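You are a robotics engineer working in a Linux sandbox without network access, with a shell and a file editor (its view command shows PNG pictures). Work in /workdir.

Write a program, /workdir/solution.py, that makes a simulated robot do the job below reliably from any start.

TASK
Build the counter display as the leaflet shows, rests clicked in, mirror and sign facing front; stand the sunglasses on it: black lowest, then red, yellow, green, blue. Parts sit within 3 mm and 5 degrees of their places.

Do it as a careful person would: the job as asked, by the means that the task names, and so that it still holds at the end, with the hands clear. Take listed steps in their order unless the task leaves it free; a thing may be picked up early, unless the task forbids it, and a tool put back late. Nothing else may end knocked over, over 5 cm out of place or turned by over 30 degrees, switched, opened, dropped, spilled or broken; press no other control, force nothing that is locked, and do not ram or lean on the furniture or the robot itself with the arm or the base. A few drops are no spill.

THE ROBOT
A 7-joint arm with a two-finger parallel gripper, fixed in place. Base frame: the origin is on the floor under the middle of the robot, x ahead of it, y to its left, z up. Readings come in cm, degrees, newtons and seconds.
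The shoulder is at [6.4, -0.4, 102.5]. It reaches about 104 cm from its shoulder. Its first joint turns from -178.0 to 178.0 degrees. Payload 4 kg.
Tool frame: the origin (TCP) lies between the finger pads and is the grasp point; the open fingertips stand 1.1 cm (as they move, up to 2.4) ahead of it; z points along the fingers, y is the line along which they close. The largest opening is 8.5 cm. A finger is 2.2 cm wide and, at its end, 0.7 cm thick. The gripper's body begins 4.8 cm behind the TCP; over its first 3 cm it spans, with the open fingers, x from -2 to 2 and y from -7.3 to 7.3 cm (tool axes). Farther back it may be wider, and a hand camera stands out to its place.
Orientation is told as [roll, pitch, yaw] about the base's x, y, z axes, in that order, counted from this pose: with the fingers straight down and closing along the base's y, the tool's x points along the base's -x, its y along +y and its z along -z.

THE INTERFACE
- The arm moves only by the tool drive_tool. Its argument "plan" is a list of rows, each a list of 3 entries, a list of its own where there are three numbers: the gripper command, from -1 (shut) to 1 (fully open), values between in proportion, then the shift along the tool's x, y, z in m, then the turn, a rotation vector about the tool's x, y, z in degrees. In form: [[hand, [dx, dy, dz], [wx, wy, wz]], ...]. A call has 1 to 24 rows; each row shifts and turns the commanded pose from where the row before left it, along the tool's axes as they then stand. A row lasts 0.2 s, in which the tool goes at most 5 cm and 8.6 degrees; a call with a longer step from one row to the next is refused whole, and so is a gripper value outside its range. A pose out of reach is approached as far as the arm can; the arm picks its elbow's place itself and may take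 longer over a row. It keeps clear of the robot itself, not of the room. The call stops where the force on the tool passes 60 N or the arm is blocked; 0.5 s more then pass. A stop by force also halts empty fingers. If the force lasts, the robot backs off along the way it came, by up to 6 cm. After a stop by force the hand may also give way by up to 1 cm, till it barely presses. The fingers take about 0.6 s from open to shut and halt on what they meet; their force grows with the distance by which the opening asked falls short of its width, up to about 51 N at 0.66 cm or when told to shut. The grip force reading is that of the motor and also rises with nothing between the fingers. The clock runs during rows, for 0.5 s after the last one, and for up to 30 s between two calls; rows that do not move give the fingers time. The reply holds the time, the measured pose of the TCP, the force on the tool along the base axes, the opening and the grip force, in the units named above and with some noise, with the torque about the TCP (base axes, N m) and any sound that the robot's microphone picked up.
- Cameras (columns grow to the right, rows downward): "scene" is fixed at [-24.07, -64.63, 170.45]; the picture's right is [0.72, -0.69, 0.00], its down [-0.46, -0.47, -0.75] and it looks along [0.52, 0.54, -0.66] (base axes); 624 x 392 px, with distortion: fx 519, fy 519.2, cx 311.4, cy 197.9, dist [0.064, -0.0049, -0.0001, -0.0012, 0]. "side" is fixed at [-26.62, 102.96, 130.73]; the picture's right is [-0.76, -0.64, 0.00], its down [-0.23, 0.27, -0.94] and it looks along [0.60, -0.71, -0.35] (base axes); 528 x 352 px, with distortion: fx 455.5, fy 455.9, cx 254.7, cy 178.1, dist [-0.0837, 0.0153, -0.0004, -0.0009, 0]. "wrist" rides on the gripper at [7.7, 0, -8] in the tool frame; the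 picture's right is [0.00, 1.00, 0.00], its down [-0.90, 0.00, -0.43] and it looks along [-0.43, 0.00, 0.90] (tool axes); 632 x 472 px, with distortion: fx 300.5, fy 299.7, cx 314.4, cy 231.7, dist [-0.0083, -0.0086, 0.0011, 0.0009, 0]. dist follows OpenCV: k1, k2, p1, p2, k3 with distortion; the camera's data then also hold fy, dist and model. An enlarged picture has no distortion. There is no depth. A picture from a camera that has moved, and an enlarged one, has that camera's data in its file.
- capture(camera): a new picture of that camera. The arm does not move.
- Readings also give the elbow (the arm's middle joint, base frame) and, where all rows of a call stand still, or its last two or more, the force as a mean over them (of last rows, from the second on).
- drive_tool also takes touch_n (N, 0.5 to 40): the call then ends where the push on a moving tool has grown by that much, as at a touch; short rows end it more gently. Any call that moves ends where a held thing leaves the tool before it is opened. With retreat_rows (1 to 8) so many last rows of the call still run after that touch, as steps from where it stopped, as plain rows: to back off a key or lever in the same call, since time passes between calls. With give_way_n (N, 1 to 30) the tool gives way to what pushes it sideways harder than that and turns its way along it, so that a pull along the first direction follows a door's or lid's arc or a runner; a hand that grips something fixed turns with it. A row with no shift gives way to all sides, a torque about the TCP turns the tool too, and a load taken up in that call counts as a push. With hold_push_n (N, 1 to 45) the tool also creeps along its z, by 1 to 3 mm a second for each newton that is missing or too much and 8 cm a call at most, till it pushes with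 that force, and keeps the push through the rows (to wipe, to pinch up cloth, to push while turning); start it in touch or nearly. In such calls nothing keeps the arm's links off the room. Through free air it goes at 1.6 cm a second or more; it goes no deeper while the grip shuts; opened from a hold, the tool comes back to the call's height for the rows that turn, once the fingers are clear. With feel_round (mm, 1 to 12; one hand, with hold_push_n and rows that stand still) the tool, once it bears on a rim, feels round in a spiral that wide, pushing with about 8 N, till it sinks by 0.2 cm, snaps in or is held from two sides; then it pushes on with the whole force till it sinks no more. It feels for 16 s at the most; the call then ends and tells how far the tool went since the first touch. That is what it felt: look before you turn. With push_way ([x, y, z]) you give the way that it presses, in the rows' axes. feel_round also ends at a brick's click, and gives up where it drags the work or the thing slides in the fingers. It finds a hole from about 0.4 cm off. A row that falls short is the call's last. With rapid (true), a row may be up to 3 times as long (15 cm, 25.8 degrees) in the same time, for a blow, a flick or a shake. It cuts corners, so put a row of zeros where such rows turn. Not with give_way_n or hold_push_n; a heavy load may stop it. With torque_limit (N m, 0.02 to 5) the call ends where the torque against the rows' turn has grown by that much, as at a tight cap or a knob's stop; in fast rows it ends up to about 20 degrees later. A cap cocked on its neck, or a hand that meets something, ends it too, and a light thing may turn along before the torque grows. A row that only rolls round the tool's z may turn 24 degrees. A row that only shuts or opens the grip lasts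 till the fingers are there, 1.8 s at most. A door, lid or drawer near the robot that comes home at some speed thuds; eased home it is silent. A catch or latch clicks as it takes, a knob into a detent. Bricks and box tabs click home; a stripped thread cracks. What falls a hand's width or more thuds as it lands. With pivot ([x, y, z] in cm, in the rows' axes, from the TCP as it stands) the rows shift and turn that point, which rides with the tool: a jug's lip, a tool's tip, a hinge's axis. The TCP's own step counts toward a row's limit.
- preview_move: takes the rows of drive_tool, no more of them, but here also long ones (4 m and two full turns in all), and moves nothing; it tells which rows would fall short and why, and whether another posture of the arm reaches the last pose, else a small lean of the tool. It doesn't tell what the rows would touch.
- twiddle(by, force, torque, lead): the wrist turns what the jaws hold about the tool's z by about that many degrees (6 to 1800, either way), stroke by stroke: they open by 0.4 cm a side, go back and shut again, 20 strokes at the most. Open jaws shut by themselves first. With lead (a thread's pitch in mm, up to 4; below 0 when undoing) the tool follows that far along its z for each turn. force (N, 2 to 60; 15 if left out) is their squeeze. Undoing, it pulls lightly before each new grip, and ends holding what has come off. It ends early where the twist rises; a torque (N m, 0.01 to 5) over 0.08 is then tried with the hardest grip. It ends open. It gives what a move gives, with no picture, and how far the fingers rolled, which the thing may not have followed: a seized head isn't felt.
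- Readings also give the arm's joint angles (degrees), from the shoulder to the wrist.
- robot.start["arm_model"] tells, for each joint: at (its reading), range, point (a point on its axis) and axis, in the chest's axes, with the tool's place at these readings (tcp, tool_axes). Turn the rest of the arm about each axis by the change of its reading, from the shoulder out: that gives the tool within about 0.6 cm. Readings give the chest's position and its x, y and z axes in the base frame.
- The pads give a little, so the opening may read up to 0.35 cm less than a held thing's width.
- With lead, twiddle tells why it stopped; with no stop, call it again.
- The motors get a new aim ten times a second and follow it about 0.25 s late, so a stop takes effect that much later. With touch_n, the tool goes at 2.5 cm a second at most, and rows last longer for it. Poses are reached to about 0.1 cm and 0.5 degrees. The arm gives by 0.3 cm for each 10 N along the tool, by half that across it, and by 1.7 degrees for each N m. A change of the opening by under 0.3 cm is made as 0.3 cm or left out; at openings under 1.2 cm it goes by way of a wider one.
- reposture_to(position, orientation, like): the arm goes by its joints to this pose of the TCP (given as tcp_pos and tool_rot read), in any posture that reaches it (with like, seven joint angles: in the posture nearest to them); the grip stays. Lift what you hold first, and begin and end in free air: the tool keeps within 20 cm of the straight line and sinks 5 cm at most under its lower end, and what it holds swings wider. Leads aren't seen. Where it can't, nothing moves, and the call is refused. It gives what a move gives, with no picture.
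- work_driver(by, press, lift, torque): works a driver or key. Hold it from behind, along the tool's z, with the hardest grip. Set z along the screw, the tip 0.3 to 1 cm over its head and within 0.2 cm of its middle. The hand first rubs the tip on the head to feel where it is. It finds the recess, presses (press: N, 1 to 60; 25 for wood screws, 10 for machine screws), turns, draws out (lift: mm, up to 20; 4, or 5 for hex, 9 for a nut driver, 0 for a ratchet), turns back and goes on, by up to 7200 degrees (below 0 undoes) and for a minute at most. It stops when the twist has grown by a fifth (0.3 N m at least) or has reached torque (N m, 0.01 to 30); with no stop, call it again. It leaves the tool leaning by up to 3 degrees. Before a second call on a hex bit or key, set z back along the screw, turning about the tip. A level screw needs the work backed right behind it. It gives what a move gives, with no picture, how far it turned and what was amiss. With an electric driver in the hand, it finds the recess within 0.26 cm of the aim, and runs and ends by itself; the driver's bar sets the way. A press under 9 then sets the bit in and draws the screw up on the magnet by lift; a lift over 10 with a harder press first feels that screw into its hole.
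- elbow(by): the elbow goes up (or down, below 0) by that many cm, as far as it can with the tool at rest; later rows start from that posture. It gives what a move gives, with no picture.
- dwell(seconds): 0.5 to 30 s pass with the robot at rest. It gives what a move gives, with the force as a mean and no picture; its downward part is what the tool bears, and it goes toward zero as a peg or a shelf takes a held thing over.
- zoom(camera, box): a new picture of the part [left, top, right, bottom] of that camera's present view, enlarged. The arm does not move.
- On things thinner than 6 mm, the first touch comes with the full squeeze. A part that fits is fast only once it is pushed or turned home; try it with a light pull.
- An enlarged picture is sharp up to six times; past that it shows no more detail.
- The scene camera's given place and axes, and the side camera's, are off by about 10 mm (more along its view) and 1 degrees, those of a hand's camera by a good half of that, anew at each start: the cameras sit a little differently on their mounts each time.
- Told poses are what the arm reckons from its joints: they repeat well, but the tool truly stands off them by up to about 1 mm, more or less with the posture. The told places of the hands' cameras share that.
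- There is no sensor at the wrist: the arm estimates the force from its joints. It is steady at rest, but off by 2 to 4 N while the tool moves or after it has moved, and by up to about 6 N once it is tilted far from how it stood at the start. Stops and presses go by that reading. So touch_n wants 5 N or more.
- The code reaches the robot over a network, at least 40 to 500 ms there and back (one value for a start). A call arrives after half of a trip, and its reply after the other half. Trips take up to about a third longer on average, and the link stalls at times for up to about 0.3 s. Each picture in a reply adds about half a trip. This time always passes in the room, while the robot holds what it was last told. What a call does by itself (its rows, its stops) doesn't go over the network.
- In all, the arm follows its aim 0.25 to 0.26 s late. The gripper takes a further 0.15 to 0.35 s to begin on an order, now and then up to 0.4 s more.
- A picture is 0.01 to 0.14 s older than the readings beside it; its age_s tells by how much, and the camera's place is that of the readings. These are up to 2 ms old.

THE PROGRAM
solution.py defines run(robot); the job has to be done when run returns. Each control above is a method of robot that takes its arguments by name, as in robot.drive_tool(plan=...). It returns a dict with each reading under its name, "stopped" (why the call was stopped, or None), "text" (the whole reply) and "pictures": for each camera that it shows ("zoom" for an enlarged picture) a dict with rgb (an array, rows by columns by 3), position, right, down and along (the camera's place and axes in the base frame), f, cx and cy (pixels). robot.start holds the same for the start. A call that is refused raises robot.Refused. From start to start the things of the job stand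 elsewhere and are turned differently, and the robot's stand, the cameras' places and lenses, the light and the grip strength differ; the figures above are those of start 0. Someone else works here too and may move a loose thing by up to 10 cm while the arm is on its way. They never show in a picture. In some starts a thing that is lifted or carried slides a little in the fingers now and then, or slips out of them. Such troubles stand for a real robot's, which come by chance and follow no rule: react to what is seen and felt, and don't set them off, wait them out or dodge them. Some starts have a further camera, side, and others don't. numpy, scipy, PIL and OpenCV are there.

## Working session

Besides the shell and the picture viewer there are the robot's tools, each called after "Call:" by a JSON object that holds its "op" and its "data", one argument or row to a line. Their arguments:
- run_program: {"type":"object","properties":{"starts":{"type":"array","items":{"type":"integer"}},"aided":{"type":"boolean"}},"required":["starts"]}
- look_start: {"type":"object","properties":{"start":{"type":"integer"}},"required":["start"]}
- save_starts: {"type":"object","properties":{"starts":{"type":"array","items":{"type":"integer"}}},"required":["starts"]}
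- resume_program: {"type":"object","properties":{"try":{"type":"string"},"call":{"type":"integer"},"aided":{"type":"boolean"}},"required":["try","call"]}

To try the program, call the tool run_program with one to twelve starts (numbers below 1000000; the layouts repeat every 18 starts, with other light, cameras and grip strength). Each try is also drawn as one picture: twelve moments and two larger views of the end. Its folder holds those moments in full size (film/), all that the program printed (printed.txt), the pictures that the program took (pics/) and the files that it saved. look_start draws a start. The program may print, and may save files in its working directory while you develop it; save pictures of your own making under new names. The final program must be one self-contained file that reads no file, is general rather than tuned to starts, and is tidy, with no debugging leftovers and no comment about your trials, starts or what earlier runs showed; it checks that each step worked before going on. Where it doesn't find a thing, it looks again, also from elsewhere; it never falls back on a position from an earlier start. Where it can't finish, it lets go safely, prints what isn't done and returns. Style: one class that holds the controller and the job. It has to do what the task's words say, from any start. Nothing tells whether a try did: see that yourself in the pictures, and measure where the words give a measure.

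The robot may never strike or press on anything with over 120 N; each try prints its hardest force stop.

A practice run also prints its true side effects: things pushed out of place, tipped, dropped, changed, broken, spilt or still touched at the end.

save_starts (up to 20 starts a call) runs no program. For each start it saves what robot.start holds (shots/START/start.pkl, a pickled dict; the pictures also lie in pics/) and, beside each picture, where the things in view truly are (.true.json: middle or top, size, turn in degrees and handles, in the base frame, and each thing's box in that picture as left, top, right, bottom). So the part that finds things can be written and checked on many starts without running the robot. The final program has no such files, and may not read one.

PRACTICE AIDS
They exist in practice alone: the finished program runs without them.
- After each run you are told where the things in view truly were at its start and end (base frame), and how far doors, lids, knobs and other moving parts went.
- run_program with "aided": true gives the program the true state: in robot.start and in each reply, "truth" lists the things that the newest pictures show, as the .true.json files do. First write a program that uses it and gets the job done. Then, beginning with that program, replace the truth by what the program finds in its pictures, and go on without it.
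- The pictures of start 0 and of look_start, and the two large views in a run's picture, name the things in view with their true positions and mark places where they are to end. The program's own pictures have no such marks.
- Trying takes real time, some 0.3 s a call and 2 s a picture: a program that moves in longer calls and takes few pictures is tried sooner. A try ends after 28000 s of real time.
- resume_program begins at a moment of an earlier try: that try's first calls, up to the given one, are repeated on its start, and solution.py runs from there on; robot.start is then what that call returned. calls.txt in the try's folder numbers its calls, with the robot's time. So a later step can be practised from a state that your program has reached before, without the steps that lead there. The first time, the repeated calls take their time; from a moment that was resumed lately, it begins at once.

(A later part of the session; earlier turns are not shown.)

```bash
cd /workdir && sed -n 1,380p src/e_job.py
```

```text
    def look_from(self, target, extent, distance, heading, lean=(0, 0)):
        """Takes the camera to a free place at this distance from a point, with about this lean of
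        the tool, and pictures a box of this half size round the point."""
        sight = np.radians(7)
        spot = self.wrist_seat[:3, 3] + distance * np.array([-np.sin(sight), 0, np.cos(sight)])
        changes = sorted(itertools.product(range(-40, 41, 5), repeat=2), key=np.linalg.norm)
        poses = np.array([turn("x", lean[0] + a) @ turn("y", lean[1] + b) @ turn("z", heading) @ DOWN
                          for a, b in changes])
        poses[:, :3, 3] = target - poses[:, :3, :3] @ spot
        merit = np.minimum(self.posture(poses)[0], 1) + self.gaps(poses, 3)
        self.travel(poses[np.argmax(merit.round(1))])
        return self.look(target + CORNERS[:, :3] * extent)

    def look_round(self, spot, extent, distance):
        """Pictures of a spot from three sides."""
        heading = 90 * round(attitude(self.aim)[1] / 90)
        return [self.look_from(spot, extent, distance, heading, lean) for lean in ((22, -5), (0, -32), (-22, -5))]

    def overview(self):
        """Pictures of the whole tray, each zone from two sides."""
        zones = (((-2, -31, 1), (19, 12, 2), 36, -270, (-8, 5)), ((0, 0, 2), (16, 12, 1), 40, -270, (-15, -10)),
                 ((-2, -31, 1), (19, 12, 2), 36, -180, (5, -22)), ((-2, 29, 1), (19, 13, 1), 36, -180, (0, -25)),
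                 ((-3, 29, 1), (20, 13, 1), 36, -90, (8, 12)), ((0, 0, 2), (16, 12, 1), 40, -90, (15, -10)))
        return [self.look_from(apply(self.tray.pose, target), *rest) for target, *rest in zones]

    def outline(self, thing, pose):
        return (pose @ thing.shape.solids @ CORNERS.T)[:, :3].swapaxes(1, 2).reshape(-1, 3)

    def look_at(self, part, *poses, margin=1.5, camera=None):
        """A picture enlarged to the part at these poses."""
        return self.look(np.concatenate([self.outline(part, pose) for pose in poses]), margin, camera)

    def steadied(self, view, play, reach, *without):
        """Corrects a fixed camera's pose by the things whose places are known. Gives the fit."""
        shapes = [moved(thing.shape, thing.pose) for thing in self.things(self.held, *without)]
        cover = np.concatenate([self.room] + [self.pose_of(thing) @ thing.shape.solids for thing in without])
        found = fit([view], shapes, np.eye(4), stiffness(play, view.pose), cover, reach)
        view.pose = inverse(found.pose) @ view.pose
        return found

    def far_views(self, part, *poses):
        """Pictures of a part from those fixed cameras that can make out its surroundings."""
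        views = [self.look_at(part, *poses, margin=5, camera=camera) for camera in self.cameras.values()]
        fits = [self.steadied(view, (0.15, 0.15, 0.1, 0.01, 0.01, 0.05), 0.4, part) for view in views]
        return [view for view, found in zip(views, fits) if found.support > 0.3 and found.count > 100]

    # ------------------------------------------------------------------------ the survey

    def set_kit(self, base, tray):
        """Takes over the poses of the base and the tray, with the parts in their holders."""
        self.base.pose, self.tray.pose = levelled(base), levelled(tray)
        self.room = self.tray.pose @ SURROUNDINGS
        for name, known in KINDS.items():
            for part, home in zip([part for part in self.parts if part.name == name], known.homes):
                part.pose = self.tray.pose @ home

    def find_base(self):
        """Looks for the base from high up, from one place after another. Gives the view."""
        height = self.shoulder[2] + 10
        self.lift(max(height + 4 - self.tool[2, 3], 0))
        self.straighten(shift(46, 10, height + 3) @ turn("z", -180) @ DOWN)
        for x, y in ((52, 10), (52, -12), (52, 32), (62, 10), (42, 20)):
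            self.travel(self.eased(shift(x, y, height) @ turn("z", -180) @ turn("y", 20) @ DOWN))
            view = self.look()
            prior = stiffness([3, 3, 3, 0.3, 0.3, 5])
            fits = [fit([view], [BASE], guess, prior, self.room, 1.5)
                    for guess in base_guesses(view)]
            best = max(fits, key=lambda found: found.support, default=None)
            if best and best.support > 0.5:
                self.set_kit(best.pose, best.pose)
                return view
        return None

    def learn_colour(self, views):
        """Notes how the tray's wood looks to the camera of these views."""
        grid = apply(self.tray.pose, list(itertools.product(range(-16, 16), range(-39, 40), [0])))
        colours = np.concatenate([colours_at(view, grid[visible(view, grid, self.solids())]) for view in views])
        views[0].camera.wood = np.median(tones(colours), axis=0) if len(colours) > 100 else None

    def align(self, views, things, reaches, rise, tries=1):
        """Finds the true seat of the hand's camera together with the pose of the kit, from several
        first guesses if asked. Gives the share of the edges that is borne out."""
        frame, cover = self.base.pose, self.solids(*things)
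        shapes = [moved(thing.shape, inverse(frame) @ thing.pose) for thing in things]
        draws = np.r_[np.zeros((1, 3)), np.random.default_rng(0).normal(0, 0.9, (tries - 1, 3))]
        results = [calibrate(views, shapes, shift(*draw) @ frame, cover, self.wrist.mount, reaches, rise)
                   for draw in draws]
        pose, self.wrist.mount, support = max(results, key=lambda result: result[2])
        for view in views:
            view.pose = view.told @ self.wrist.mount
        self.set_kit(pose, pose @ inverse(frame) @ self.tray.pose)
        return support

    def feel_base(self):
        """Takes the kit's height from a light touch of the shut fingertips on the base."""
        self.opening = 0.0
        spot = self.base.pose @ BASE_SEAT @ shift(-4, 0, tip_ahead(0)) @ turn("z", -90) @ DOWN
        self.travel(shift(0, 0, 2.5) @ spot)
        for _ in range(4):
            height = self.tool[2, 3]
            self.follow([shift(0, 0, -2.5) @ spot], pace=0.4, touch_n=7)
            if height - self.tool[2, 3] < 0.15:
                break
        rise = shift(0, 0, self.tool[2, 3] - spot[2, 3])
        self.set_kit(rise @ self.base.pose, rise @ self.tray.pose)
        self.lift(4)

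    def set_up_camera(self, camera):
        """Finds a fixed camera's true pose. Tells whether the camera can be used."""
        view = self.look(self.outline(self.tray, self.tray.pose), 4, camera)
        self.learn_colour([view])
        if camera.wood is None:
            return False
        pans = [spin(np.radians([tilt, pan, 0])) for tilt, pan in itertools.product(np.arange(-3.5, 3.6, 0.35), repeat=2)]
        view.pose = view.told @ pans[np.argmax(agreement(view, pans, self.things(), self.solids))]
        for reach in (1.5, 0.7):
            found = self.steadied(view, (1, 1, 1.5, 0.5, 0.5, 1), reach)
            self.learn_colour([view])
        camera.mount = inverse(view.told) @ view.pose
        return found.support > 0.3 and camera.wood is not None

    def survey(self):
        """Finds the kit, learns its colour and the cameras' true poses, and finds the parts.
        Tells whether the pictures agree with all that."""
        self.wrist.mount, self.wrist.wood = np.eye(4), None
        first = self.find_base()
        if first is None:
            return False
        views, sides = self.overview() + [first], self.parts[:2]
        for tries in (8, 1):
            self.learn_colour(views)
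            self.align(views, [self.base, self.tray] + sides, (2.0, 1.2, 0.6, 0.3), 3, tries)
        self.feel_base()
        self.align(views, [self.base], (0.6, 0.3), 0.003)
        play = stiffness((1, 1, 0.01, 0.01, 0.01, 2))
        self.set_kit(self.base.pose, fit(views, [TRAY], self.tray.pose, play, self.solids(self.tray), 1.0).pose)
        support = self.align(views, [self.base, self.tray], (0.3, 0.15, 0.1), 0.003)
        self.take_stock(views[:-1])
        self.lift(18)
        if support < 0.45 or sum(part.pose is None for part in self.parts) > 4:
            return False
        self.cameras = {name: camera for name, camera in self.cameras.items() if self.set_up_camera(camera)}
        return True

    # ------------------------------------------------------------------------ keeping track

    def sighting(self, views, part, pose, play, reach=0.5):
        """Fits a part to the pictures near a pose; play counts along level axes."""
        prior, solids = level_stiffness(play, part.shape, pose), self.solids(part)
        return best_of(fit(views, [part.shape], pose, prior, solids, distance) for distance in (reach, 0.2))

    def borne_out(self, part, found, least=0.33):
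        return found.support > least and found.weakest > part.kind.sure * found.support and found.count >= 20

    def loosened(self, views, part, found):
        """Lets a fit tilt and rise freely, where that is clearly better."""
        loose = self.sighting(views, part, found.pose, (0.8, 0.8, 0.5, 8, 8, 8), 0.8)
        return loose if loose.support > found.support + 0.04 else found

    def recognise(self, views, part, pose, reach=0.5):
        """Takes the part to be near this pose if the pictures bear that out."""
        tilt = 1.5 if part.name in ("glasses", "mirror", "sign") else 0.5
        guesses = [pose, pose @ turn("z", 180)] if part.name == "shelf" else [pose]
        found = best_of(self.sighting(views, part, guess, (0.4, 0.4, 0.08, 0.5, tilt, 3), reach)
                        for guess in guesses)
        if len(views) > 2 and found.support < 0.6:
            found = self.loosened(views, part, found)
        if self.borne_out(part, found):
            part.pose = found.pose
        return self.borne_out(part, found)

    def in_view(self, views, part, pose):
        """Tells whether the pictures would show most of the part at this pose."""
        points = np.concatenate([apply(pose @ box, INNER) for box in part.shape.solids])
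        return np.any([visible(view, points, self.solids(part)) for view in views], 0).mean() > 0.65

    def free_homes(self, part):
        others = [other.pose for other in self.parts
                  if other.name == part.name and other.pose is not None and other is not self.held]
        homes = [self.tray.pose @ home for home in part.kind.homes]
        return [home for home in homes if all(difference(home, pose)[0] > 1 for pose in others)]

    def lose(self, part):
        """Notes that it is no longer known where a part is."""
        self.doubt = self.outline(part, self.pose_of(part)).mean(0)
        self.built.pop(part.place, None)
        part.last, part.pose, part.place = self.pose_of(part), None, None
        part.failed = []
        if part is self.held:
            self.held = None

    def take_stock(self, views):
        """Checks where the loose parts are, and searches the pictures for those that are not.
        Tells whether all of them are found."""
        loose = [part for part in self.parts if part.place is None and part is not self.held]
        for part in [part for part in loose if part.pose is not None and self.in_view(views, part, part.pose)
                     and not self.recognise(views, part, part.pose)]:
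            self.lose(part)
        for part in loose:
            if part.pose is None:
                any(self.recognise(views, part, home) for home in self.free_homes(part))
        for sort in dict.fromkeys((part.name, part.colour) for part in loose):
            missing = [part for part in loose if (part.name, part.colour) == sort and part.pose is None]
            if missing:
                self.search(views, missing)
        self.doubt = None
        return all(part.pose is not None for part in loose)

    def clear_doubt(self):
        """Looks closely at the place where something has gone amiss, and then all over the tray."""
        spot = np.r_[self.doubt[:2], self.tray.pose[2, 3] + 1]
        self.lift(5)
        views = self.look_round(spot, (13, 15, 1), 32)
        if not self.take_stock(views):
            self.take_stock(views + self.overview())

    def search(self, views, missing):
        """Looks for parts of one sort that lie somewhere on or by the tray."""
        part, solids = missing[0], self.solids()
        standing = self.solids(self.tray)[len(self.room):]
        guesses = [guess for stance in part.kind.stances
                   for guess in flat_guesses(views, self.tray.pose, part.shape, stance, standing, len(missing) + 2)]
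        finds, plain = [], np.zeros((0, 4, 4))
        for _, flat in sorted(guesses, key=lambda guess: -guess[0]):
            if clearance((flat @ part.shape.solids)[None], plain)[0] < -0.4:
                continue
            found = self.sighting(views, part, flat, (0.6, 0.6, 0.08, 0.3, 0.3, 8), 0.6)
            leaning = laid_down(part.shape, flat, solids, self.tray.pose[2, 3] + 3)
            if max(np.divide(difference(flat, leaning), (0.3, 2))) > 1:
                found = best_of([found, self.sighting(views, part, leaning, (0.8, 0.8, 0.4, 6, 6, 8), 0.9)])
            if found.support < 0.6:
                found = self.loosened(views, part, found)
            found.filling = filling(views, part.shape, found.pose, standing)
            if self.borne_out(part, found, 1.15 - found.filling) and found.filling > 0.7:
                finds.append(found)
                if found.weakest > 0.6:
                    plain = np.concatenate([plain, found.pose @ part.shape.solids])
        taken = np.zeros((0, 4, 4))
        for found in sorted(finds, key=lambda found: -found.support - found.weakest - found.filling):
            body = found.pose @ part.shape.solids
            if missing and clearance(body[None], taken)[0] > -0.4:
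                missing.pop().pose = found.pose
                taken = np.concatenate([taken, body])

    def track_display(self, view, hosts, without):
        """Fits the base with all that stands on it to a picture, and then the hosts one by one."""
        members = [self.base] + [part for part in self.built.values() if part is not without]
        frame = self.base.pose
        shapes = [moved(member.shape, inverse(frame) @ member.pose) for member in members]
        for play, reach in ((0.25, 0.5), (1.5, 2.0)):
            found = fit([view], shapes, frame, stiffness((play, play, 0.06, 0.03, 0.03, 1.5 * play)),
                        self.solids(*members), reach)
            if found.support > 0.4 and found.count > 30:
                break
        else:
            return False
        for member in members:
            member.pose = levelled(found.pose) @ inverse(frame) @ member.pose
        for host in hosts:
            found = fit([view], [host.shape], host.pose, stiffness(host.kind.slack), self.solids(host), 0.3)
            if found.support > 0.4:
                host.pose = found.pose
        return True

    def track_held(self, views):
        """Fits the held part to the pictures: it may have slid along the pads or turned between them."""
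        part, pose, solids = self.held, self.pose_of(self.held), self.solids(self.held)
        give = 3 if part.name == "glasses" else 1
        tight, loose, wide = (
            stiffness((slide, 0.06 * give, slide / 2, 0.7 * give, twisting, 0.7 * give), inverse(part.pose))
            for slide, twisting in ((0.07, 1), (0.6, 5), (1.5, 10)))
        firm, slid = fit(views, [part.shape], pose, tight, solids, 0.3), fit(views, [part.shape], pose, loose, solids, 1.0)
        found = slid if slid.support > firm.support + 0.04 else firm
        if not self.borne_out(part, found):
            found = hunt(views, part.shape, pose, wide, solids)
        if self.borne_out(part, found):
            self.put(part, found.pose)
        return self.borne_out(part, found)

    # ------------------------------------------------------------------------ planning

    def hosts(self, place):
        """The parts that carry the part of this place."""
        name, number = place
        if name in ("rest", "glasses"):
            return [self.built["shelf", number]]
        return [self.built["side", side] for side in (0, 1)] if name in ("shelf", "mirror") else []

    def seat(self, place):
        """Where the part of this place belongs."""
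        name, number = place
        if name == "side":
            return self.base.pose @ BASE_SEAT @ shift(0.9, (8.2, -8.2)[number], -1.1)
        if name == "sign":
            return self.base.pose @ BASE_SEAT @ shift(-13.4, 0, -1.1)
        if name in ("rest", "glasses"):
            return self.hosts(place)[0].pose @ shift(-0.1 if name == "rest" else -0.55, 0, 0.9)
        point = (12, 0, 14.8) if name == "mirror" else (STEP_RUN * number - 10.6, 0, STEP_RISE * number + 2.7)
        left, right = (apply(side.pose, point) for side in self.hosts(place))
        return shift(*(left + right) / 2) @ turn("z", np.degrees(np.arctan2(*(left - right)[:2] * (-1, 1))))

    def tool_for(self, part, grip, tilt, placing):
        """The tool's pose in the part's frame. A part that is set in tilts with the hand; one that
        is taken tilts as far as its holder lets it, and the pads make up the rest."""
        if placing:
            return about((0, 0, part.kind.nose), turn("y", -tilt)) @ grip.pose
        play = min(tilt, part.kind.play)
        return turn("y", -play) @ about(grip.contact, turn("y", play - tilt)) @ grip.entry

    def righted(self, grip, tilt):
        """Where a tilted hand, with the grip loosened, has pushed the part upright."""
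        return shift(0.2 * (tilt > 3)) @ about(grip.contact, turn("y", -tilt)) @ grip.pose

    def access(self, part, pose, tilts=(0,), placing=False):
        """For each grip of the part at this pose: what it costs to have the hand there
        (infinite where it can't be), and the tilt to use."""
        known, obstacles = part.kind, self.solids(part)
        choices = list(itertools.product(known.grips, tilts))
        tools = pose @ np.array([self.tool_for(part, *choice, placing) for choice in choices])
        pushed = placing and part.name == "mirror"
        last = pose @ np.array([self.righted(*choice) for choice in choices]) if pushed else tools
        rise = known.entry + 0.5 if placing else known.lift
        poses = np.stack([tools, shift(0, 0, rise) @ tools, last, last @ shift(0, 0, -2)], 1)
        room, _, roll = (value.reshape(-1, 4) for value in self.posture(poses.reshape(-1, 4, 4)))
        costs = (np.tile(np.subtract(tilts, tilts[0]), len(known.grips)) ** 2 / (30 if placing else 12)
                 + np.maximum(1 - room[:, :2].min(1), 0) + np.maximum(np.abs(roll[:, 0]) - 160, 0) / 8)
        costs[(room[:, :2].min(1) < 0) | (tools[:, 2, 2] > -0.2)] = np.inf
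        openings = np.array([grip.width + (grip.play if placing else grip.spread) for grip, _ in choices])
        for opening in set(openings):
            chosen = (openings == opening) & np.isfinite(costs)
            if chosen.any():
                bodies = poses[chosen].reshape(-1, 1, 4, 4) @ hand_boxes(opening)
                fingers, rest = (clearance(body, obstacles, 0.8).reshape(-1, 4).min(1)
                                 for body in (bodies[:, :4], bodies[:, 4:]))
                costs[chosen] += np.where((fingers < 0.03) | (rest < 0.15), np.inf,
                                          15 * np.maximum(0.25 - fingers, 0) + 25 * (0.8 - rest) ** 2)
        costs = costs.reshape(len(known.grips), -1)
        return costs.min(1), np.array(tilts)[costs.argmin(1)]

    def stages(self, part):
        """Ways to set a part down to grip it anew: the pose in which it is let go, and the one in
        which it ends. It can go into a holder, onto a free spot or over the end of a ledge; a shelf
        can also be let go on a slant, to drop upright."""
        known, solids = part.kind, self.solids(part)
        obstacles = solids[solids[:, 2, 3] + np.abs(solids[:, 2, :3]).sum(1) > self.tray.pose[2, 3] + 0.2]
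        poses = [home @ turn("z", flip) for home in self.free_homes(part)
                 for flip in ((0, 180) if part.name == "rest" else (0,))]
        for ledge, flip, stance in itertools.product(LEDGES, (0, 180), known.stances):
            pose = self.tray.pose @ ledge @ turn("z", flip) @ stance
            if part.name != "rest" and clearance((shift(0, 0, 0.3) @ pose @ part.shape.solids)[None], obstacles)[0] > 0:
                poses.append(pose)
        spots = [self.tray.pose @ shift(x, y, 0) for x in range(-15, 10, 3) for y in (25, 29, 33)]
        spots.sort(key=lambda spot: difference(spot, self.tray.pose @ shift(-3, 29))[0])
        slants = []
        for yaw, stance in itertools.product(range(0, 360, 45), known.stances):
            lying = np.array(spots) @ turn("z", yaw) @ stance
            gaps = clearance(lying[:, None] @ part.shape.solids, obstacles, 4.0)
            if gaps.max() > 0.5:
                poses.append(lying[np.argmax(gaps.round(1))])
                if part.name == "shelf" and stance[2, 2] > 0.9:
                    slants += [(poses[-1] @ about((1.5 * side, 0, 0), turn("y", 50 * side)), poses[-1]) for side in (-1, 1)]
        return [(pose, pose) for pose in poses] + slants

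    def plan(self, part, place, staged):
        """The first move of the cheapest way to bring a part to its place, or None."""
        known = part.kind
        own = np.array([grip.cost + 6 * sum(grip is other for other in part.failed) for grip in known.grips])
        taking, pick_tilts = self.access(part, part.pose, known.pick_tilts)
        placing, place_tilts = self.access(part, self.seat(place), known.place_tilts, True)
        stages = self.stages(part) if staged else []
        setting = np.array([placing + [0 if grip.final else 25 for grip in known.grips]]
                           + [self.access(part, pose, placing=True)[0] for pose, _ in stages])
        onward = np.r_[0, np.full(len(stages), np.inf)]
        if stages:
            retaking = np.array([self.access(part, pose)[0] for _, pose in stages])
            for _ in range(3):
                onward[1:] = ((own + retaking[:, None] + setting).min(2) + 12 + onward).min(1)
        totals = own + taking + setting + onward[:, None]
        index, grip = np.unravel_index(np.argmin(totals), totals.shape)
        if not np.isfinite(totals[index, grip]):
```

```bash
cd /workdir && sed -n 381,760p src/e_job.py
```

```text
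            return None
        move = Record(part=part, grip=known.grips[grip], cost=totals[index, grip], pick_tilt=pick_tilts[grip],
                      place=place, place_tilt=place_tilts[grip])
        if index:
            move.place, move.place_tilt, (move.stage, move.outcome) = None, 0, stages[index - 1]
        return move

    def choose(self, place):
        """The best next move toward filling a place."""
        name, number = place
        parts = [self.built[place]] if place in self.built else [
            part for part in self.parts if part.name == name and part.place is None
            and part.pose is not None and part.colour in (None, GLASSES_ORDER[number])]
        for staged in (False, True):
            moves = [move for move in (self.plan(part, place, staged) for part in parts) if move]
            best = min(moves, key=lambda move: move.cost, default=None)
            if best and (staged or best.grip.final):
                return best
        return None

    # ------------------------------------------------------------------------ handling

    def approach(self, move):
        """Brings the open fingers round the part, as long as it is seen to be where it was."""
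        part, grip = move.part, move.grip
        hold = self.tool_for(part, grip, move.pick_tilt, False)
        self.opening = grip.width + grip.spread
        if not self.travel(self.eased(part.pose @ hold @ shift(0, 0, -5.5))):
            self.doubt = self.tool[:3, 3]
            return False
        expected = part.pose
        if not self.recognise([self.look_at(part, expected)], part, expected, 0.7):
            self.doubt = part.pose[:3, 3]
            part.failed.append(grip)
            return False
        if max(np.divide(difference(expected, part.pose), (0.6, 5))) > 1:
            return False
        goal, free = part.pose @ hold, self.force
        if self.follow([self.eased(goal @ shift(0, 0, -back)) for back in (4.5, 2.5, 0)], pace=0.8, touch_n=9):
            self.settle(goal)
        self.unload(free)
        if difference(self.tool, goal)[0] < 0.45 and self.in_place(part):
            return True
        self.back_off(move)
        return False

    def in_place(self, part):
        """Tells whether a part that lies free is still between the fingers."""
        if any(difference(part.pose, self.tray.pose @ home)[0] < 1 for home in part.kind.homes) or part.place:
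            return True
        expected = part.pose
        return (self.recognise([self.look_at(part, expected)], part, expected)
                and max(np.divide(difference(expected, part.pose), (0.5, 5))) < 1)

    def pick(self, move):
        """Takes the part and draws it clear. Tells whether it is in the hand."""
        part, grip = move.part, move.grip
        if not self.approach(move):
            return False
        move.origin = part.pose
        self.set_opening(0.0)
        if 0.5 * grip.width < self.width < 1.2 * grip.width + 0.15:
            self.take_over(part, grip)
            if self.draw_out(part):
                return True
        self.release(grip.width + min(grip.spread, 1.1))
        self.back_off(move)
        return False

    def draw_out(self, part):
        """Draws the held part clear of where it stood, rocking it if it sticks."""
        top = self.tool[2, 3] + part.kind.lift
        for rock in (0, 4, -8, 8, -8, 8, -8):
            raised = shift(0, 0, min(top - self.tool[2, 3], 0.5 if rock else np.inf)) @ self.aim
            self.follow([self.eased(raised @ turn("y", rock))], pace=0.5, touch_n=14)
            if self.tool[2, 3] > top - 0.4 or self.hand_empty():
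                return True
        return False

    def back_off(self, move):
        """Gives up a grip that has not worked."""
        move.part.failed.append(move.grip)
        self.doubt = move.part.pose[:3, 3]
        self.withdraw()

    def hand_empty(self):
        return self.width < 0.12

    def take_over(self, part, grip):
        """Counts the part as held: flat between the pads, and along them where it was seen."""
        offset = untwist(inverse(self.tool) @ self.pose_of(part) @ grip.pose)
        self.held, part.pose = part, twist(offset * (1, 0, 1, 0, 1, 0)) @ inverse(grip.pose)
        self.built.pop(part.place, None)
        part.place = None

    def release(self, opening):
        part = self.held
        if part:
            pose, self.held = self.pose_of(part), None
            self.put(part, pose)
        self.set_opening(opening)

    def withdraw(self):
        """Draws the open fingers back along themselves."""
        self.follow([self.eased(self.aim @ shift(0, 0, -back)) for back in (2.5, 5)], pace=0.8, touch_n=12)

    def goal_of(self, move):
        return self.seat(move.place) if move.place else move.stage

    def carry_pose(self, move, height):
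        """The tool's pose with the held part at this height over its goal."""
        tilt = about((0, 0, move.part.kind.nose), turn("y", -move.place_tilt))
        return shift(0, 0, height) @ self.goal_of(move) @ tilt @ inverse(move.part.pose)

    def height_left(self, move):
        return self.tool[2, 3] - self.carry_pose(move, 0)[2, 3]

    def line_up(self, move, heights):
        """Brings the held part over its goal, by sight of both. Tells whether that has worked."""
        part = move.part
        for height in heights:
            if self.hand_empty() or (not self.travel(self.eased(self.carry_pose(move, part.kind.entry + height)))
                                     and self.stopped):
                return False
            views = [self.look_at(part, self.pose_of(part), self.goal_of(move), margin=2 + height)]
            if move.place:
                self.track_display(views[0], self.hosts(move.place), part)
            seen = self.track_held(views + self.far_views(part, self.pose_of(part), self.goal_of(move)))
        return seen

    def hover(self, move, aside=np.eye(4)):
        """Brings the part just over its seat, or beside it. Gives the force in free air."""
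        pose = aside @ self.carry_pose(move, move.part.kind.entry + 0.5)
        self.follow([pose], pace=0.6)
        self.settle(pose)
        return self.force

    def touch_down(self, move, aside=np.eye(4)):
        self.follow([aside @ self.carry_pose(move, -0.25)], pace=0.3, touch_n=7)

    def lower(self, move):
        """Lowers the part until it bears on something, and feels for its seat if it is not in it yet.
        Tells whether it is in, and gives the force in free air."""
        free, caught = self.hover(move), move.part.kind.caught
        self.touch_down(move)
        if self.height_left(move) > caught and not self.hand_empty():
            self.run_rows([self.aim] * 3, hold_push_n=9, feel_round=3.5, push_way=(-self.aim[2, :3]).tolist())
        return -0.5 < self.height_left(move) < caught, free

    def thread(self, move):
        """Sets the mirror on the posts just behind their slots, slides it along itself until its
        notches drop over them, and draws it forward into the slots, the end farther from the hand
        first. Tells whether it is in, and gives the force in free air."""
        goal, near = self.goal_of(move), np.copysign(1, move.grip.contact[1])
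        lead = about((0, 8.2 * near, 1.4), turn("x", 0.5 * near) @ turn("z", -0.3 * near))
        aside = goal @ shift(0.55) @ lead @ inverse(goal)
        free = self.hover(move, aside)
        self.touch_down(move, aside)
        if self.height_left(move) > 3.1:
            self.wipe(goal[:3, 1], [0.1] * 6 + [-0.1] * 12, 0.8)
        if self.height_left(move) > 3.1:
            return False, free
        return self.height_left(move) < 1.7 or self.wipe(goal[:3, 0], [-0.1] * 18, 0.17), free

    def wipe(self, way, steps, enough):
        """Bears down lightly on the mirror and slides it step by step, following it down where it
        drops. Tells whether both of its ends have sunk enough."""
        def ends():
            return apply(self.pose_of(self.held), [(0, -8.2, 1.4), (0, 8.2, 1.4)])[:, 2]

        self.lift(-0.3, pace=0.3)
        start, level = ends(), self.tool[2, 3]
        for step in steps:
            self.run_rows([shift(*step * way) @ self.aim])
            while level - self.tool[2, 3] > 0.1 and (start - ends()).min() < 1.2:
                drop, level = level - self.tool[2, 3], self.tool[2, 3]
                self.lift(-drop, pace=0.3)
            if (start - ends()).min() > enough or self.hand_empty():
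                return not self.hand_empty()
        return False

    def press(self, free, limit):
        """Presses down, harder and harder, until something clicks."""
        for _ in range(8):
            load = self.force[2] - free[2]
            if "snap" in self.heard or load > limit - 3:
                break
            self.lift(-min(0.6, (limit - load) / 24), pace=0.3)
        return "snap" in self.heard

    def set_upright(self, move):
        """Loosens the grip so that the part slides home, and pushes it upright if it went in tilted."""
        part, grip, tilt = move.part, move.grip, move.place_tilt
        contact = apply(self.pose_of(part), grip.contact)
        push = apply(self.goal_of(move) @ shift(0.2), grip.contact) - contact
        self.release(grip.width + grip.play)
        if tilt > 3 and move.place == ("mirror", 0):
            self.follow([self.eased(shift(*push[:2], 0) @ self.aim)], pace=0.3, touch_n=8)
            self.follow([self.eased(shift(-0.3, 0, 2.3) @ self.aim)], pace=0.6)
        self.put(part, self.goal_of(move))

    def insert(self, move):
        """Sets the held part into its place or on its stage, and lets go of it once it is in."""
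        part = move.part
        for attempt in range(6):
            if not self.line_up(move, (2.2, 0.6)[attempt % 2:]):
                if self.hand_empty():
                    return False
                self.lift(1.5, pace=0.5)
                continue
            self.heard = ""
            inside, free = self.thread(move) if move.place == ("mirror", 0) else self.lower(move)
            if self.hand_empty():
                return False
            if inside:
                if move.place and part.name == "rest":
                    part.clicked = self.press(free, 42)
                self.unload(free)
                self.set_upright(move)
                self.withdraw()
                return True
            self.unload(free)
            self.lift(part.kind.entry + 0.6 - self.height_left(move), pace=0.5)
        return False

    def put_back(self, move):
        """Sets the held part down where it was taken from."""
        move.place, move.place_tilt = None, move.pick_tilt
        move.stage = move.outcome = move.origin
        if not self.insert(move) and not self.hand_empty():
            self.follow([self.carry_pose(move, 0)], pace=0.3, touch_n=7)
            self.set_upright(move)
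            self.withdraw()
        move.part.failed.append(move.grip)

    def carry_out(self, move):
        """Makes a move. Tells whether it has brought the part into a place on the display."""
        part = move.part
        if not self.pick(move):
            return False
        if not self.insert(move) and not self.hand_empty():
            self.put_back(move)
        if self.held:
            self.lose(part)
            self.set_opening(3.0)
        elif move.place:
            self.built[move.place], part.place = part, move.place
        else:
            part.pose, self.doubt = move.outcome, move.outcome[:3, 3]
        return part.place is not None

    def push_home(self, part):
        """Presses a rest that stands in its socket with the shut fingertips until it clicks."""
        tips = self.pose_of(part) @ shift(-0.5, 0, 1.9 + tip_ahead(0))
        self.opening = 0.0
        choices = [tips @ turn("z", heading) @ DOWN for heading in (180, 0)]
        goal = max(choices, key=lambda pose: self.gaps([shift(0, 0, 3) @ pose])[0])
        self.travel(shift(0, 0, 3) @ goal)
        self.heard, free = "", self.force
        self.follow([shift(0, 0, -0.3) @ goal], pace=0.4, touch_n=8)
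        part.clicked = self.press(free, 54)
        self.unload(free)
        self.lift(4)

    def seated(self, place, views, thorough=False):
        """Tells whether the pictures show the part of this place in its seat; None if they don't
        show it at all."""
        part, seat = self.built[place], self.seat(place)
        finds = [self.sighting(views, part, shift(0, 0, rise) @ seat, (0.3, 0.3, 0.25, 2, 2, 2))
                 for rise in (0, 0.7 * part.kind.entry)]
        if thorough:
            finds.append(hunt(views, part.shape, seat, level_stiffness((0.8, 0.8, 0.8, 5, 12, 5), part.shape, seat),
                              self.solids(part)))
        found = best_of(finds)
        if not self.borne_out(part, found):
            return None
        part.pose = found.pose
        middle = part.shape.edges.reshape(-1, 3).mean(0)
        distance = np.linalg.norm(apply(found.pose, middle) - apply(seat, middle))
        limits = (0.45, 7) if part.name == "glasses" else (0.28, 3.5)
        if distance > limits[0] or difference(found.pose, seat)[1] > limits[1]:
            return False
        part.pose = fit(views, [part.shape], seat, stiffness(part.kind.slack), self.solids(part), 0.3).pose
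        return True

    def check(self, place):
        """Looks at a part that has just been set in, from more sides if in doubt, and presses a rest
        that has not clicked."""
        part = self.built[place]
        view = self.look_at(part, part.pose, margin=3)
        self.track_display(view, self.hosts(place), part)
        verdict = self.seated(place, [view] + self.far_views(part, part.pose))
        if not verdict:
            points = self.outline(part, self.seat(place))
            views = self.look_round(points.mean(0), np.ptp(points, axis=0) / 2 + 2, 22)
            verdict = self.seated(place, views + self.far_views(part, part.pose), True)
        if verdict is None:
            self.lose(part)
        elif verdict and part.name == "rest" and not part.clicked:
            self.push_home(part)
        return verdict

    # ------------------------------------------------------------------------ the job

    def fill(self, place):
        """Brings a part into a place, with as many tries as it takes, within reason."""
        searches = 0
        for _ in range(10):
            if self.doubt is not None:
                self.clear_doubt()
            move = self.choose(place)
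            if move is None:
                searches += 1
                if searches > 2:
                    break
                self.take_stock(self.overview())
            elif self.carry_out(move) and self.check(place):
                return True
        return False

    def inspect(self):
        """Looks over the whole display. Gives the places whose parts are no longer in them."""
        views = self.look_round(apply(self.base.pose, (0, 0, 12)), (15, 10, 12), 36)
        self.track_display(views[1], [], None)
        loose = [place for place in PLACES if place[0] in ("sign", "mirror", "glasses")]
        return [place for place in loose if not self.seated(place, views) and not self.check(place)]

    def build(self):
        """Does the job. Gives the places that are not rightly filled."""
        if not any(self.survey() for _ in range(3)):
            return PLACES
        open_places = PLACES
        for _ in range(3):
            for index, place in enumerate(open_places):
                if not self.fill(place):
                    return open_places[index:]
            open_places = self.inspect()
            if not open_places:
                break
        return open_places

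    def finish(self):
        """Sets down what may still be in the hand, and draws the hand clear of the work."""
        if self.held:
            self.lift(self.tray.pose[2, 3] - self.tool[2, 3], pace=0.5, touch_n=7)
            self.release(self.width + 0.85)
            self.withdraw()
        if self.tray.pose is not None:
            self.travel(self.eased(self.tray.pose @ shift(-8, 0, 40) @ turn("z", attitude(self.aim)[1]) @ DOWN))


def run(robot):
    builder = DisplayBuilder(robot)
    try:
        undone = builder.build()
    except robot.Refused as refusal:
        print("The robot refused a move:", refusal)
        undone = [place for place in PLACES if place not in builder.built]
    builder.finish()
    if undone:
        print("Not done:", ", ".join(f"{name} {number + 1}" for name, number in undone))
```

```bash
cd /workdir && for f in build.sh devhook.py resume.py e1.py dv.py pl.py t12.py lg.sh ed.py; do echo "=== $f"; cat $f; done
```

```text
=== build.sh
#!/bin/bash
cd /workdir; cat src/a_geo.py src/b_parts.py src/c_vis.py src/d_ctl.py src/e_job.py "$@" > solution.py; python3 -c "import solution"
=== devhook.py


import pickle, time, traceback
np.set_printoptions(precision=2,suppress=True,linewidth=170)
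def S(f): return '%.2f/%.2f'%(f.support,f.weakest)
def P6(T): return '[%.2f %.2f %.2f | %.1f %.1f %.1f]'%(*T[:3,3],*Rotation.from_matrix(T[:3,:3]).as_euler('xyz',degrees=True))
LOG=open('log.txt','w'); CALLS=open('moves.txt','w')
def log(*a): print(*a,file=LOG,flush=True)
_fit=fit; LAST=[]
def fit(*a,**k):
    r=_fit(*a,**k); LAST.append(r); del LAST[:-9]; return r
_best=best_of; BEST=[0]
def best_of(F): BEST[0]=_best(F); return BEST[0]
class Spy:
    def __init__(s,robot): s.r=robot; s.truth=robot.start.get('truth') or []; s.n=0
    def __getattr__(s,k):
        f=getattr(s.r,k)
        if k in('start','Refused'): return f
        def g(**a):
            s.n+=1; r=f(**a)
            if k!='zoom': print(s.n,k[:6],len(a.get('plan',[])),*[x for x in a if x!='plan'],'t%.1f'%r['t'],r['tcp_pos'],r['tool_rot'],'F',r['force'],'w',r['width'],(r.get('stopped') or '')[:50],file=CALLS,flush=True)
            if k=='zoom' and a['camera']=='wrist': s.truth=r.get('truth') or []
            return r
        return g
class Dev(DisplayBuilder):
    n=0; notes=[]
    def __init__(s,robot): super().__init__(Spy(robot))
    def rel(s,T): return P6(inverse(s.tray.pose)@T)
    def note(s,*a): Dev.notes.append(' '.join(map(str,a))+' t%.0f'%s.last['t'])
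    def tr(s,p):
        if p.pose is None: return ''
        e=p.shape.edges.reshape(-1,3); c=apply(s.pose_of(p),(e.min(0)+e.max(0))/2)
        T=[t for t in s.robot.truth if p.name in t['name'] and (p.colour or '') in t['name']]
        if not T: return ''
        t=min(T,key=lambda t:np.linalg.norm(t['centre']-c))
        if p.name=='rest' and np.linalg.norm(t['centre']-c)>2: return ''
        return 'TRUE%s y%.0f t%d'%((t['centre']-c).round(2),t['yaw'],t['tilt'])
    def state(s): return dict(tray=s.tray.pose,base=s.base.pose,room=s.room,opening=s.opening,tool=s.tool,width=s.width,cams={c.name:(c.mount,c.wood) for c in [s.wrist,*s.cameras.values()]},
        parts=[(p.name,p.colour,None if p.pose is None else s.pose_of(p),p.place,p is s.held) for p in s.parts],clicked=[p.clicked for p in s.parts])
    def look(s,*a,**k):
        v=super().look(*a,**k); w=v.camera is s.wrist; Dev.n+=w
        pickle.dump(dict(rgb=v.rgb,told=v.told,f=v.f,centre=v.centre,robot=v.robot,name=v.camera.name,truth=s.robot.truth,call=s.robot.n,**s.state()),open('v%03d%s.pkl'%(Dev.n,'' if w else v.camera.name),'wb'))
        if w: log('   v%d t%.0f c%d'%(Dev.n,s.last['t'],s.robot.n),'q',s.joints.round().astype(int),'w',s.width)
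        return v
    def read(s,r):
        super().read(r); s.last=r
        if (r.get('stopped') and 'as was asked' not in r['stopped']) or s.fell_short or 'heard' in r.get('text',''): log('   ! t%.1f'%r['t'],r['tcp_pos'],r['force'],'w',r['width'],[l[:75] for l in r['text'].split('\n') if l.startswith(('stopp','out','heard','fel'))])
        if 'left the tool' in (r.get('stopped') or '') and getattr(s,'held',None): s.note('SLIP',s.held.name)
        if 'thud' in r.get('text',''): s.note('thud')
    def set_up_camera(s,c):
        r=super().set_up_camera(c); log('camera',c.name,r,'%.2f %d'%(LAST[-1].support,LAST[-1].count),P6(c.mount),c.wood); return r
    def steadied(s,v,play,*a):
        p=v.pose; r=super().steadied(v,play,*a)
        if play[0]<.5: log('   far',v.camera.name,'%.2f %d'%(r.support,r.count),(inverse(p)@v.pose)[:3,3])
        return r
    def survey(s):
        r=super().survey(); log('tray',P6(s.tray.pose),'base',s.rel(s.base.pose),'mount',P6(s.wrist.mount),'wood',s.wrist.wood,r); return r
    def take_stock(s,views):
        old=[p.pose for p in s.parts]; r=super().take_stock(views); log('STOCK',r,len(views),'v%d'%Dev.n)
        for p,o in zip(s.parts,old):
            if p.place is None and (o is None or p.pose is None or max(np.divide(difference(o,p.pose),(.6,5)))>1): log('  stock',p.name,p.colour or '',None if p.pose is None else s.rel(p.pose),s.tr(p))
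        if not r: s.note('lost',*[p.name for p in s.parts if p.pose is None])
        return r
    def choose(s,place):
        t=time.time(); m=super().choose(place); pickle.dump(dict(call=s.robot.n,**s.state()),open('s_%.0f.pkl'%s.last['t'],'wb'))
        if m: log('MOVE t%.0f c%d'%(s.last['t'],s.robot.n),*place,'from',s.rel(m.part.pose),'grip',m.grip.width,m.grip.contact,'dir',m.grip.pose[:3,2],'cam',m.grip.pose[:3,0].round(),'tilts',m.pick_tilt,m.place_tilt,'cost %.1f'%m.cost,'' if m.place else 'stage '+s.rel(m.stage))
        else: log('NO MOVE',place); s.note('nomove',*place)
        return m
    def recognise(s,views,part,pose,reach=.5):
        r=super().recognise(views,part,pose,reach)
        F=sorted(LAST[-1-(part.name=='shelf'):],key=lambda f:-f.support)
        if len(views)<3 or not r: log('   seen' if len(views)<3 else '  stock not',part.name,r,*map(S,F),F[0].count,P6(inverse(pose)@F[0].pose),s.tr(part))
        return r
    def pick(s,m):
        r=super().pick(m); log('   picked',r,'w',s.width,'F',s.force)
        if not r: s.note('nopick',m.part.name)
        return r
    def track_held(s,v):
        a=s.held.pose; r=super().track_held(v); log('   held',r,S(LAST[-2]),S(LAST[-1]),LAST[-1].count,P6(inverse(a)@s.held.pose),'slid',P6(inverse(s.tool@a)@LAST[-1].pose),s.tr(s.held)); return r
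    def track_display(s,v,hosts,without):
        a=s.base.pose; r=super().track_display(v,hosts,without); f=LAST[-1-len(hosts)*r]
        log('   disp',r,'%.2f %d'%(f.support,f.count),P6(inverse(a)@s.base.pose),*[s.tr(h) for h in hosts]); return r
    def lower(s,m,*a):
        r,f=super().lower(m,*a); log('   lowered left %.2f'%s.height_left(m),'F',s.force-f,'lat',(s.tool-s.carry_pose(m,0))[:2,3])
        if not r: s.note('retry',m.part.name)
        return r,f
    def thread(s,m):
        r,f=super().thread(m); log('   threaded',r,'left %.2f'%s.height_left(m),'F',s.force-f,'lat',(s.tool-s.carry_pose(m,0))[:2,3])
        if not r: s.note('retry',m.part.name)
        return r,f
    def wipe(s,way,steps,e):
        n=s.robot.n; r=super().wipe(way,steps,e); log('   wipe','xy'[int(abs(way[1])>.5)],r,'calls',n,s.robot.n); return r
    def press(s,free,limit):
        z=s.tool[2,3]; r=super().press(free,limit); log('   press',r,'F',s.force-free,'dz %.2f'%(s.tool[2,3]-z))
        if not r: s.note('noclick')
        return r
    def seated(s,place,views,*a):
        r=super().seated(place,views,*a); f=BEST[0]
        log('   seated',r,S(f),f.count,P6(inverse(s.seat(place))@f.pose),s.tr(s.built[place]))
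        if not r: s.note('unseated',*place,r)
        return r
DisplayBuilder=Dev; _run=run
def run(robot):
    t=time.time()
    if 'arm_model' in robot.start: pickle.dump(robot.start,open('start.pkl','wb'))
    try: _run(robot)
    except Exception: log(traceback.format_exc()); print(traceback.format_exc()[-300:])
    print('notes',Dev.notes[:14],'real %.0f'%(time.time()-t))
=== resume.py

import glob
def rdir(run): return glob.glob('/workdir/runs/%s'%run.replace('/','_start'))[0]
def restore(s,d):
    s.tray.pose,s.base.pose,s.room,s.opening=d['tray'],d['base'],d['room'],d['opening']
    for c in [s.wrist,*s.cameras.values()]:
        if c.name in d['cams']: c.mount,c.wood=d['cams'][c.name]
    s.built={}; s.held=None
    for p,(n,c,pose,place,h),k in zip(s.parts,d['parts'],d['clicked']):
        p.pose,p.place,p.clicked=pose,place,k
        if place: s.built[place]=p
        if h: s.held=p; p.pose=inverse(d['tool'])@pose
    return s

def resumed(robot,run,t):
    n=int(run.split('/')[1]); real=robot.start
    class R:
        start=pickle.load(open(f'/workdir/shots/{n}/start.pkl' if n<18 else rdir(run)+'/start.pkl','rb'))
        def __getattr__(s,k): return getattr(robot,k)
    s=Dev(R()); s.read(real); d=pickle.load(open(rdir(run)+'/s_%d.pkl'%t,'rb')); restore(s,d); s.robot.n=d['call']
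    s.cameras={k:c for k,c in s.cameras.items() if k in d['cams']}
    return s
SHOTS=[]
def snap(s,part,label,cams=('side',),margin=3):
    for c in cams:
        v=DisplayBuilder.__mro__[1].look(s,s.outline(part,s.pose_of(part)),margin,s.cameras.get(c))
        im=v.rgb[:,:,::-1].copy(); cv2.putText(im,label,(5,25),0,.8,(0,255,0),2); SHOTS.append(cv2.resize(im,(420,290),interpolation=cv2.INTER_AREA))
    ims=SHOTS+[SHOTS[0]*0]*(-len(SHOTS)%3)
    cv2.imwrite('sheet.png',np.vstack([np.hstack(ims[i:i+3]) for i in range(0,len(ims),3)]))
def guarded(f):
    def run(robot):
        global _run
        _run=f; _devrun(robot)
    return run
_devrun=run
=== e1.py
@guarded
def run(robot):
    s=resumed(robot,'019/0',764)
    C=('side','wrist')
    m=s.choose(('glasses',4)); ok=s.pick(m); p=m.part
    snap(s,p,'picked',('wrist',))
    if not ok: return
    s.line_up(m,(2.2,.6)); ok,free=s.lower(m); s.unload(free)
    snap(s,p,'lowered',C)
    s.set_upright(m); snap(s,p,'open',('side',))
    s.withdraw(); snap(s,p,'away',C)
    s.built[m.place],p.place=p,m.place
    print(s.check(m.place)); s.finish()
=== dv.py
"""dev helpers"""
import pickle,sys,json,glob
exec(''.join(open('/workdir/src/'+f).read() for f in ('a_geo.py','b_parts.py','c_vis.py','d_ctl.py','e_job.py')))
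np.set_printoptions(precision=2,suppress=True,linewidth=170)
MODELS={k:v.shape for k,v in KINDS.items()}
MID=[(50.1,7.5),(55,12.5),(50,2.5),(60,17.5),(50,12.5),(60,12.5),(60,22.5),(45,17.5),(60,7.5),(60,12.5),(55,12.5),(50,2.5),(50,2.5),(65,7.5),(50,12.5),(55,12.5),(60,12.5),(60,17.5)]
def P6(T): return '[%.2f %.2f %.2f | %.1f %.1f %.1f]'%(*T[:3,3],*Rotation.from_matrix(T[:3,:3]).as_euler('xyz',degrees=True))
def sheet(ims,cols,scale=1,out='/workdir/v/a.png'):
    ims=[cv2.resize(i,(int(632*scale),int(472*scale)),interpolation=cv2.INTER_AREA) for i in ims]
    ims+=[ims[0]*0]*(-len(ims)%cols)
    cv2.imwrite(out,np.vstack([np.hstack(ims[i:i+cols]) for i in range(0,len(ims),cols)]))
def rdir(run): return glob.glob('/workdir/runs/%s'%run.replace('/','_start'))[0]
def restore(s,d):
    s.tray.pose,s.base.pose,s.room,s.opening=d['tray'],d['base'],d['room'],d['opening']
    for c in [s.wrist,*s.cameras.values()]:
        if c.name in d['cams']: c.mount,c.wood=d['cams'][c.name]
    s.built={}; s.held=None
    for p,(n,c,pose,place,h),k in zip(s.parts,d['parts'],d['clicked']):
        p.pose,p.place,p.clicked=pose,place,k
        if place: s.built[place]=p
        if h: s.held=p; p.pose=inverse(d['tool'])@pose
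    return s
def builder(run,d):
    n=int(run.split('/')[1]); f=f'/workdir/shots/{n}/start.pkl'
    s=DisplayBuilder(Record(start=pickle.load(open(f if glob.glob(f) else '/workdir/shots/0/start.pkl','rb')))); s.tool=s.aim=d['tool']; s.width=d['width']
    return restore(s,d)
def load(run,n,name=''):
    d=pickle.load(open(rdir(run)+'/v%03d%s.pkl'%(n,name),'rb')); m,w=d['cams'][d['name']]
    t=d['told']; p=dict(rgb=d['rgb'],position=t[:3,3],right=t[:3,0],down=t[:3,1],along=t[:3,2],f=d['f'],cx=d['centre'][0],cy=d['centre'][1])
    v=make_view(p,Record(mount=m,wood=w,name=d['name']),d['robot']); v.d=d; return v
def state(run,t): return builder(run,pickle.load(open(rdir(run)+'/s_%d.pkl'%t,'rb')))
def draw(v,s,things=None,im=None,col=(255,0,255)):
    im=v.rgb[:,:,::-1].copy() if im is None else im
    for t in things or s.things(s.tray):
        P,_=edge_samples(v,t.shape,s.pose_of(t),s.solids(),4)
        for q in project(v,apply(s.pose_of(t),P))[0]: cv2.circle(im,tuple(int(round(a*16)) for a in q),9,col,-1,cv2.LINE_AA,4)
    return im
def show(items,cols=3,scale=.75,over=False):
    ims=[]
    for run,n,name in items:
        v=load(run,n,name); im=draw(v,builder(run,v.d)) if over else v.rgb[:,:,::-1].copy()
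        cv2.putText(im,'%s %d%s'%(run,n,name),(5,22),0,.7,(0,255,0),2); ims.append(im)
    sheet(ims,cols,scale)
def nominal(n):
    s=DisplayBuilder(Record(start=pickle.load(open(f'/workdir/shots/{n}/start.pkl','rb'))))
    K=shift(MID[n][0]+.25,MID[n][1],74.92); s.set_kit(K,K)
    for p,i in zip([p for p in s.parts if p.name=='glasses'],(3,0,4,1,2)): p.pose=K@p.kind.homes[i]
    for i,p in enumerate(p for p in s.parts if p.name=='shelf'): p.pose=K@shift(-15.5+6*i,28,0)
    return s
def weights(v,s,p,pose):
    im=cv2.resize(v.rgb[:,:,::-1].copy(),None,fx=1,fy=1)
    for it in gather([v],[p.shape],pose,s.solids(p),.1):
        for q,w in zip(it.pixels,edge_pull(it,pose,.02)[2]): cv2.circle(im,tuple(int(round(a*16)) for a in q),20,(0,int(255*w),int(255*(1-w))),-1,cv2.LINE_AA,4)
    return im
=== pl.py
import time
exec(open('/workdir/dv.py').read())
def desc(m):
    g=m.grip; d=g.pose[:3,2]; l=np.degrees(np.arctan2(d[0]+d[1],-d[2]))
    return '%s y%.0f l%.0f c%s t%d/%d $%.0f%s'%(m.part.name[:2],g.contact[1],l,'+-'[int(g.pose[0,0]+g.pose[1,0]<0)],m.pick_tilt,m.place_tilt,m.cost,'' if m.place else '>stage w%.1f'%g.width)
def go(s):
    out=[]
    for place in PLACES:
        if place in s.built: continue
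        for _ in range(4):
            m=s.choose(place)
            if not m: out.append('NONE %s'%(place,)); p=[p for p in s.parts if p.name==place[0] and p.place is None and p.colour in(None,GLASSES_ORDER[place[1]])][0]; break
            out.append(desc(m)); p=m.part
            if m.place: break
            p.pose=m.outcome
        p.pose=s.seat(place); p.place=place; s.built[place]=p
    return out
if __name__=='__main__' and 'pl.py' in sys.argv[0]:
  for n in map(int,sys.argv[1:]):
    t=time.time(); print(n,' | '.join(go(nominal(n))),'%.1fs'%(time.time()-t))
=== t12.py
exec(open('/workdir/pl.py').read())
def survey_test(run,ns,names):
    V=[load(run,n) for n in ns]; s=builder(run,load(run,ns[-1]+1).d) if glob.glob(rdir(run)+'/v%03d.pkl'%(ns[-1]+1)) else state(run,0)
    for v in V: v.camera=s.wrist; v.pose=v.told@s.wrist.mount
    for p in s.parts:
        if p.place is None and names(p): p.pose=None
    t=time.time(); miss=[p for p in s.parts if p.pose is None]; r=s.take_stock(V)
    print(run,r,'%.0fs'%(time.time()-t))
    for p in miss:
        if p.pose is None: print('  none',p.name); continue
        f=s.sighting(V,p,p.pose,(.1,.1,.1,1,1,1),.2); q=inverse(s.tray.pose)@p.pose
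        print('  ',p.name,q[:3,3],'up',q[2,:3],'%.2f/%.2f'%(f.support,f.weakest))
    return s,V,miss
if 't12' in sys.argv[0]:
    ims=[]
    s,V,m=survey_test('029/2',range(2,8),lambda p:p.name=='shelf' or p.name=='rest' and p.pose[2,2]<.5); ims+=[draw(V[i],s,m) for i in (0,2)]
    s,V,m=survey_test('029/3',(84,85,86),lambda p:False); ims+=[draw(v,s,[p for p in m if p.pose is not None]) for v in V[:2]]
    for n in (4,5,9,11,14,15,17): survey_test('028/%d'%n,range(2,8),lambda p:p.name=='rest' and p.pose[2,2]<.5)
    sheet(ims,2,1)
=== lg.sh
#!/bin/bash
# lg.sh RUN START PATTERN [N]
grep -v "far s" /workdir/runs/$1_start$2/log.txt | sed -n "/$3/,\$p" | cut -c1-${5:-200} | head -${4:-40}
=== ed.py
def sub(f,a,b,n=1):
    f='/workdir/src/'+{'a':'a_geo','b':'b_parts','c':'c_vis','d':'d_ctl','e':'e_job'}[f]+'.py' if len(f)==1 else f
    s=open(f).read(); assert s.count(a)>=1,(f,a); open(f,'w').write(s.replace(a,b,n))
def between(f,a,b,new):
    f='/workdir/src/'+{'a':'a_geo','b':'b_parts','c':'c_vis','d':'d_ctl','e':'e_job'}[f]+'.py' if len(f)==1 else f
    s=open(f).read(); i=s.index(a); j=s.index(b,i+1); open(f,'w').write(s[:i]+new+s[j:])
```

```bash
cd /workdir && time python3 t12.py
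```

```text
029/2 True 8s
   shelf [-3.52 28.13  0.07] up [-0.  0.  1.] 0.73/0.59
   shelf [ 8.67 28.09  1.22] up [-0.22  0.   -0.98] 0.67/0.61
   shelf [-9.55 28.12  0.  ] up [ 0. -0.  1.] 0.66/0.60
   shelf [-15.54  28.14   0.92] up [ 0.02 -0.01 -1.  ] 0.69/0.62
   shelf [ 2.47 28.13  0.03] up [-0.  0.  1.] 0.80/0.75
   rest [  7.91 -35.45   1.89] up [ 0.8   0.   -0.59] 0.77/0.71
029/3 True 5s
   glasses [  9.25 -25.34   1.27] up [ 0.99  0.01 -0.12] 0.59/0.51
028/4 True 5s
   rest [ -5.11 -34.6    0.99] up [ 1. -0.  0.] 0.84/0.83
028/5 True 5s
   rest [ 12.26 -37.62   1.02] up [ 1.    0.02 -0.  ] 0.85/0.83
028/9 True 5s
   rest [  5.22 -34.5    0.98] up [ 1. -0.  0.] 0.81/0.79
028/11 True 5s
   rest [-11.21 -39.44   0.97] up [ 1. -0. -0.] 0.82/0.82
028/14 True 5s
   rest [-13.81 -34.26   1.  ] up [ 1. -0.  0.] 0.83/0.80
028/15 True 6s
   rest [  5.8  -36.17   0.99] up [ 1. -0.  0.] 0.80/0.76
   rest [ -8.85 -34.58   0.99] up [ 1.  0. -0.] 0.83/0.80
028/17 True 6s
   rest [  6.06 -38.28   0.98] up [ 1. -0.  0.] 0.76/0.74
real	0m51.753s
user	0m51.254s
sys	0m0.526s
```

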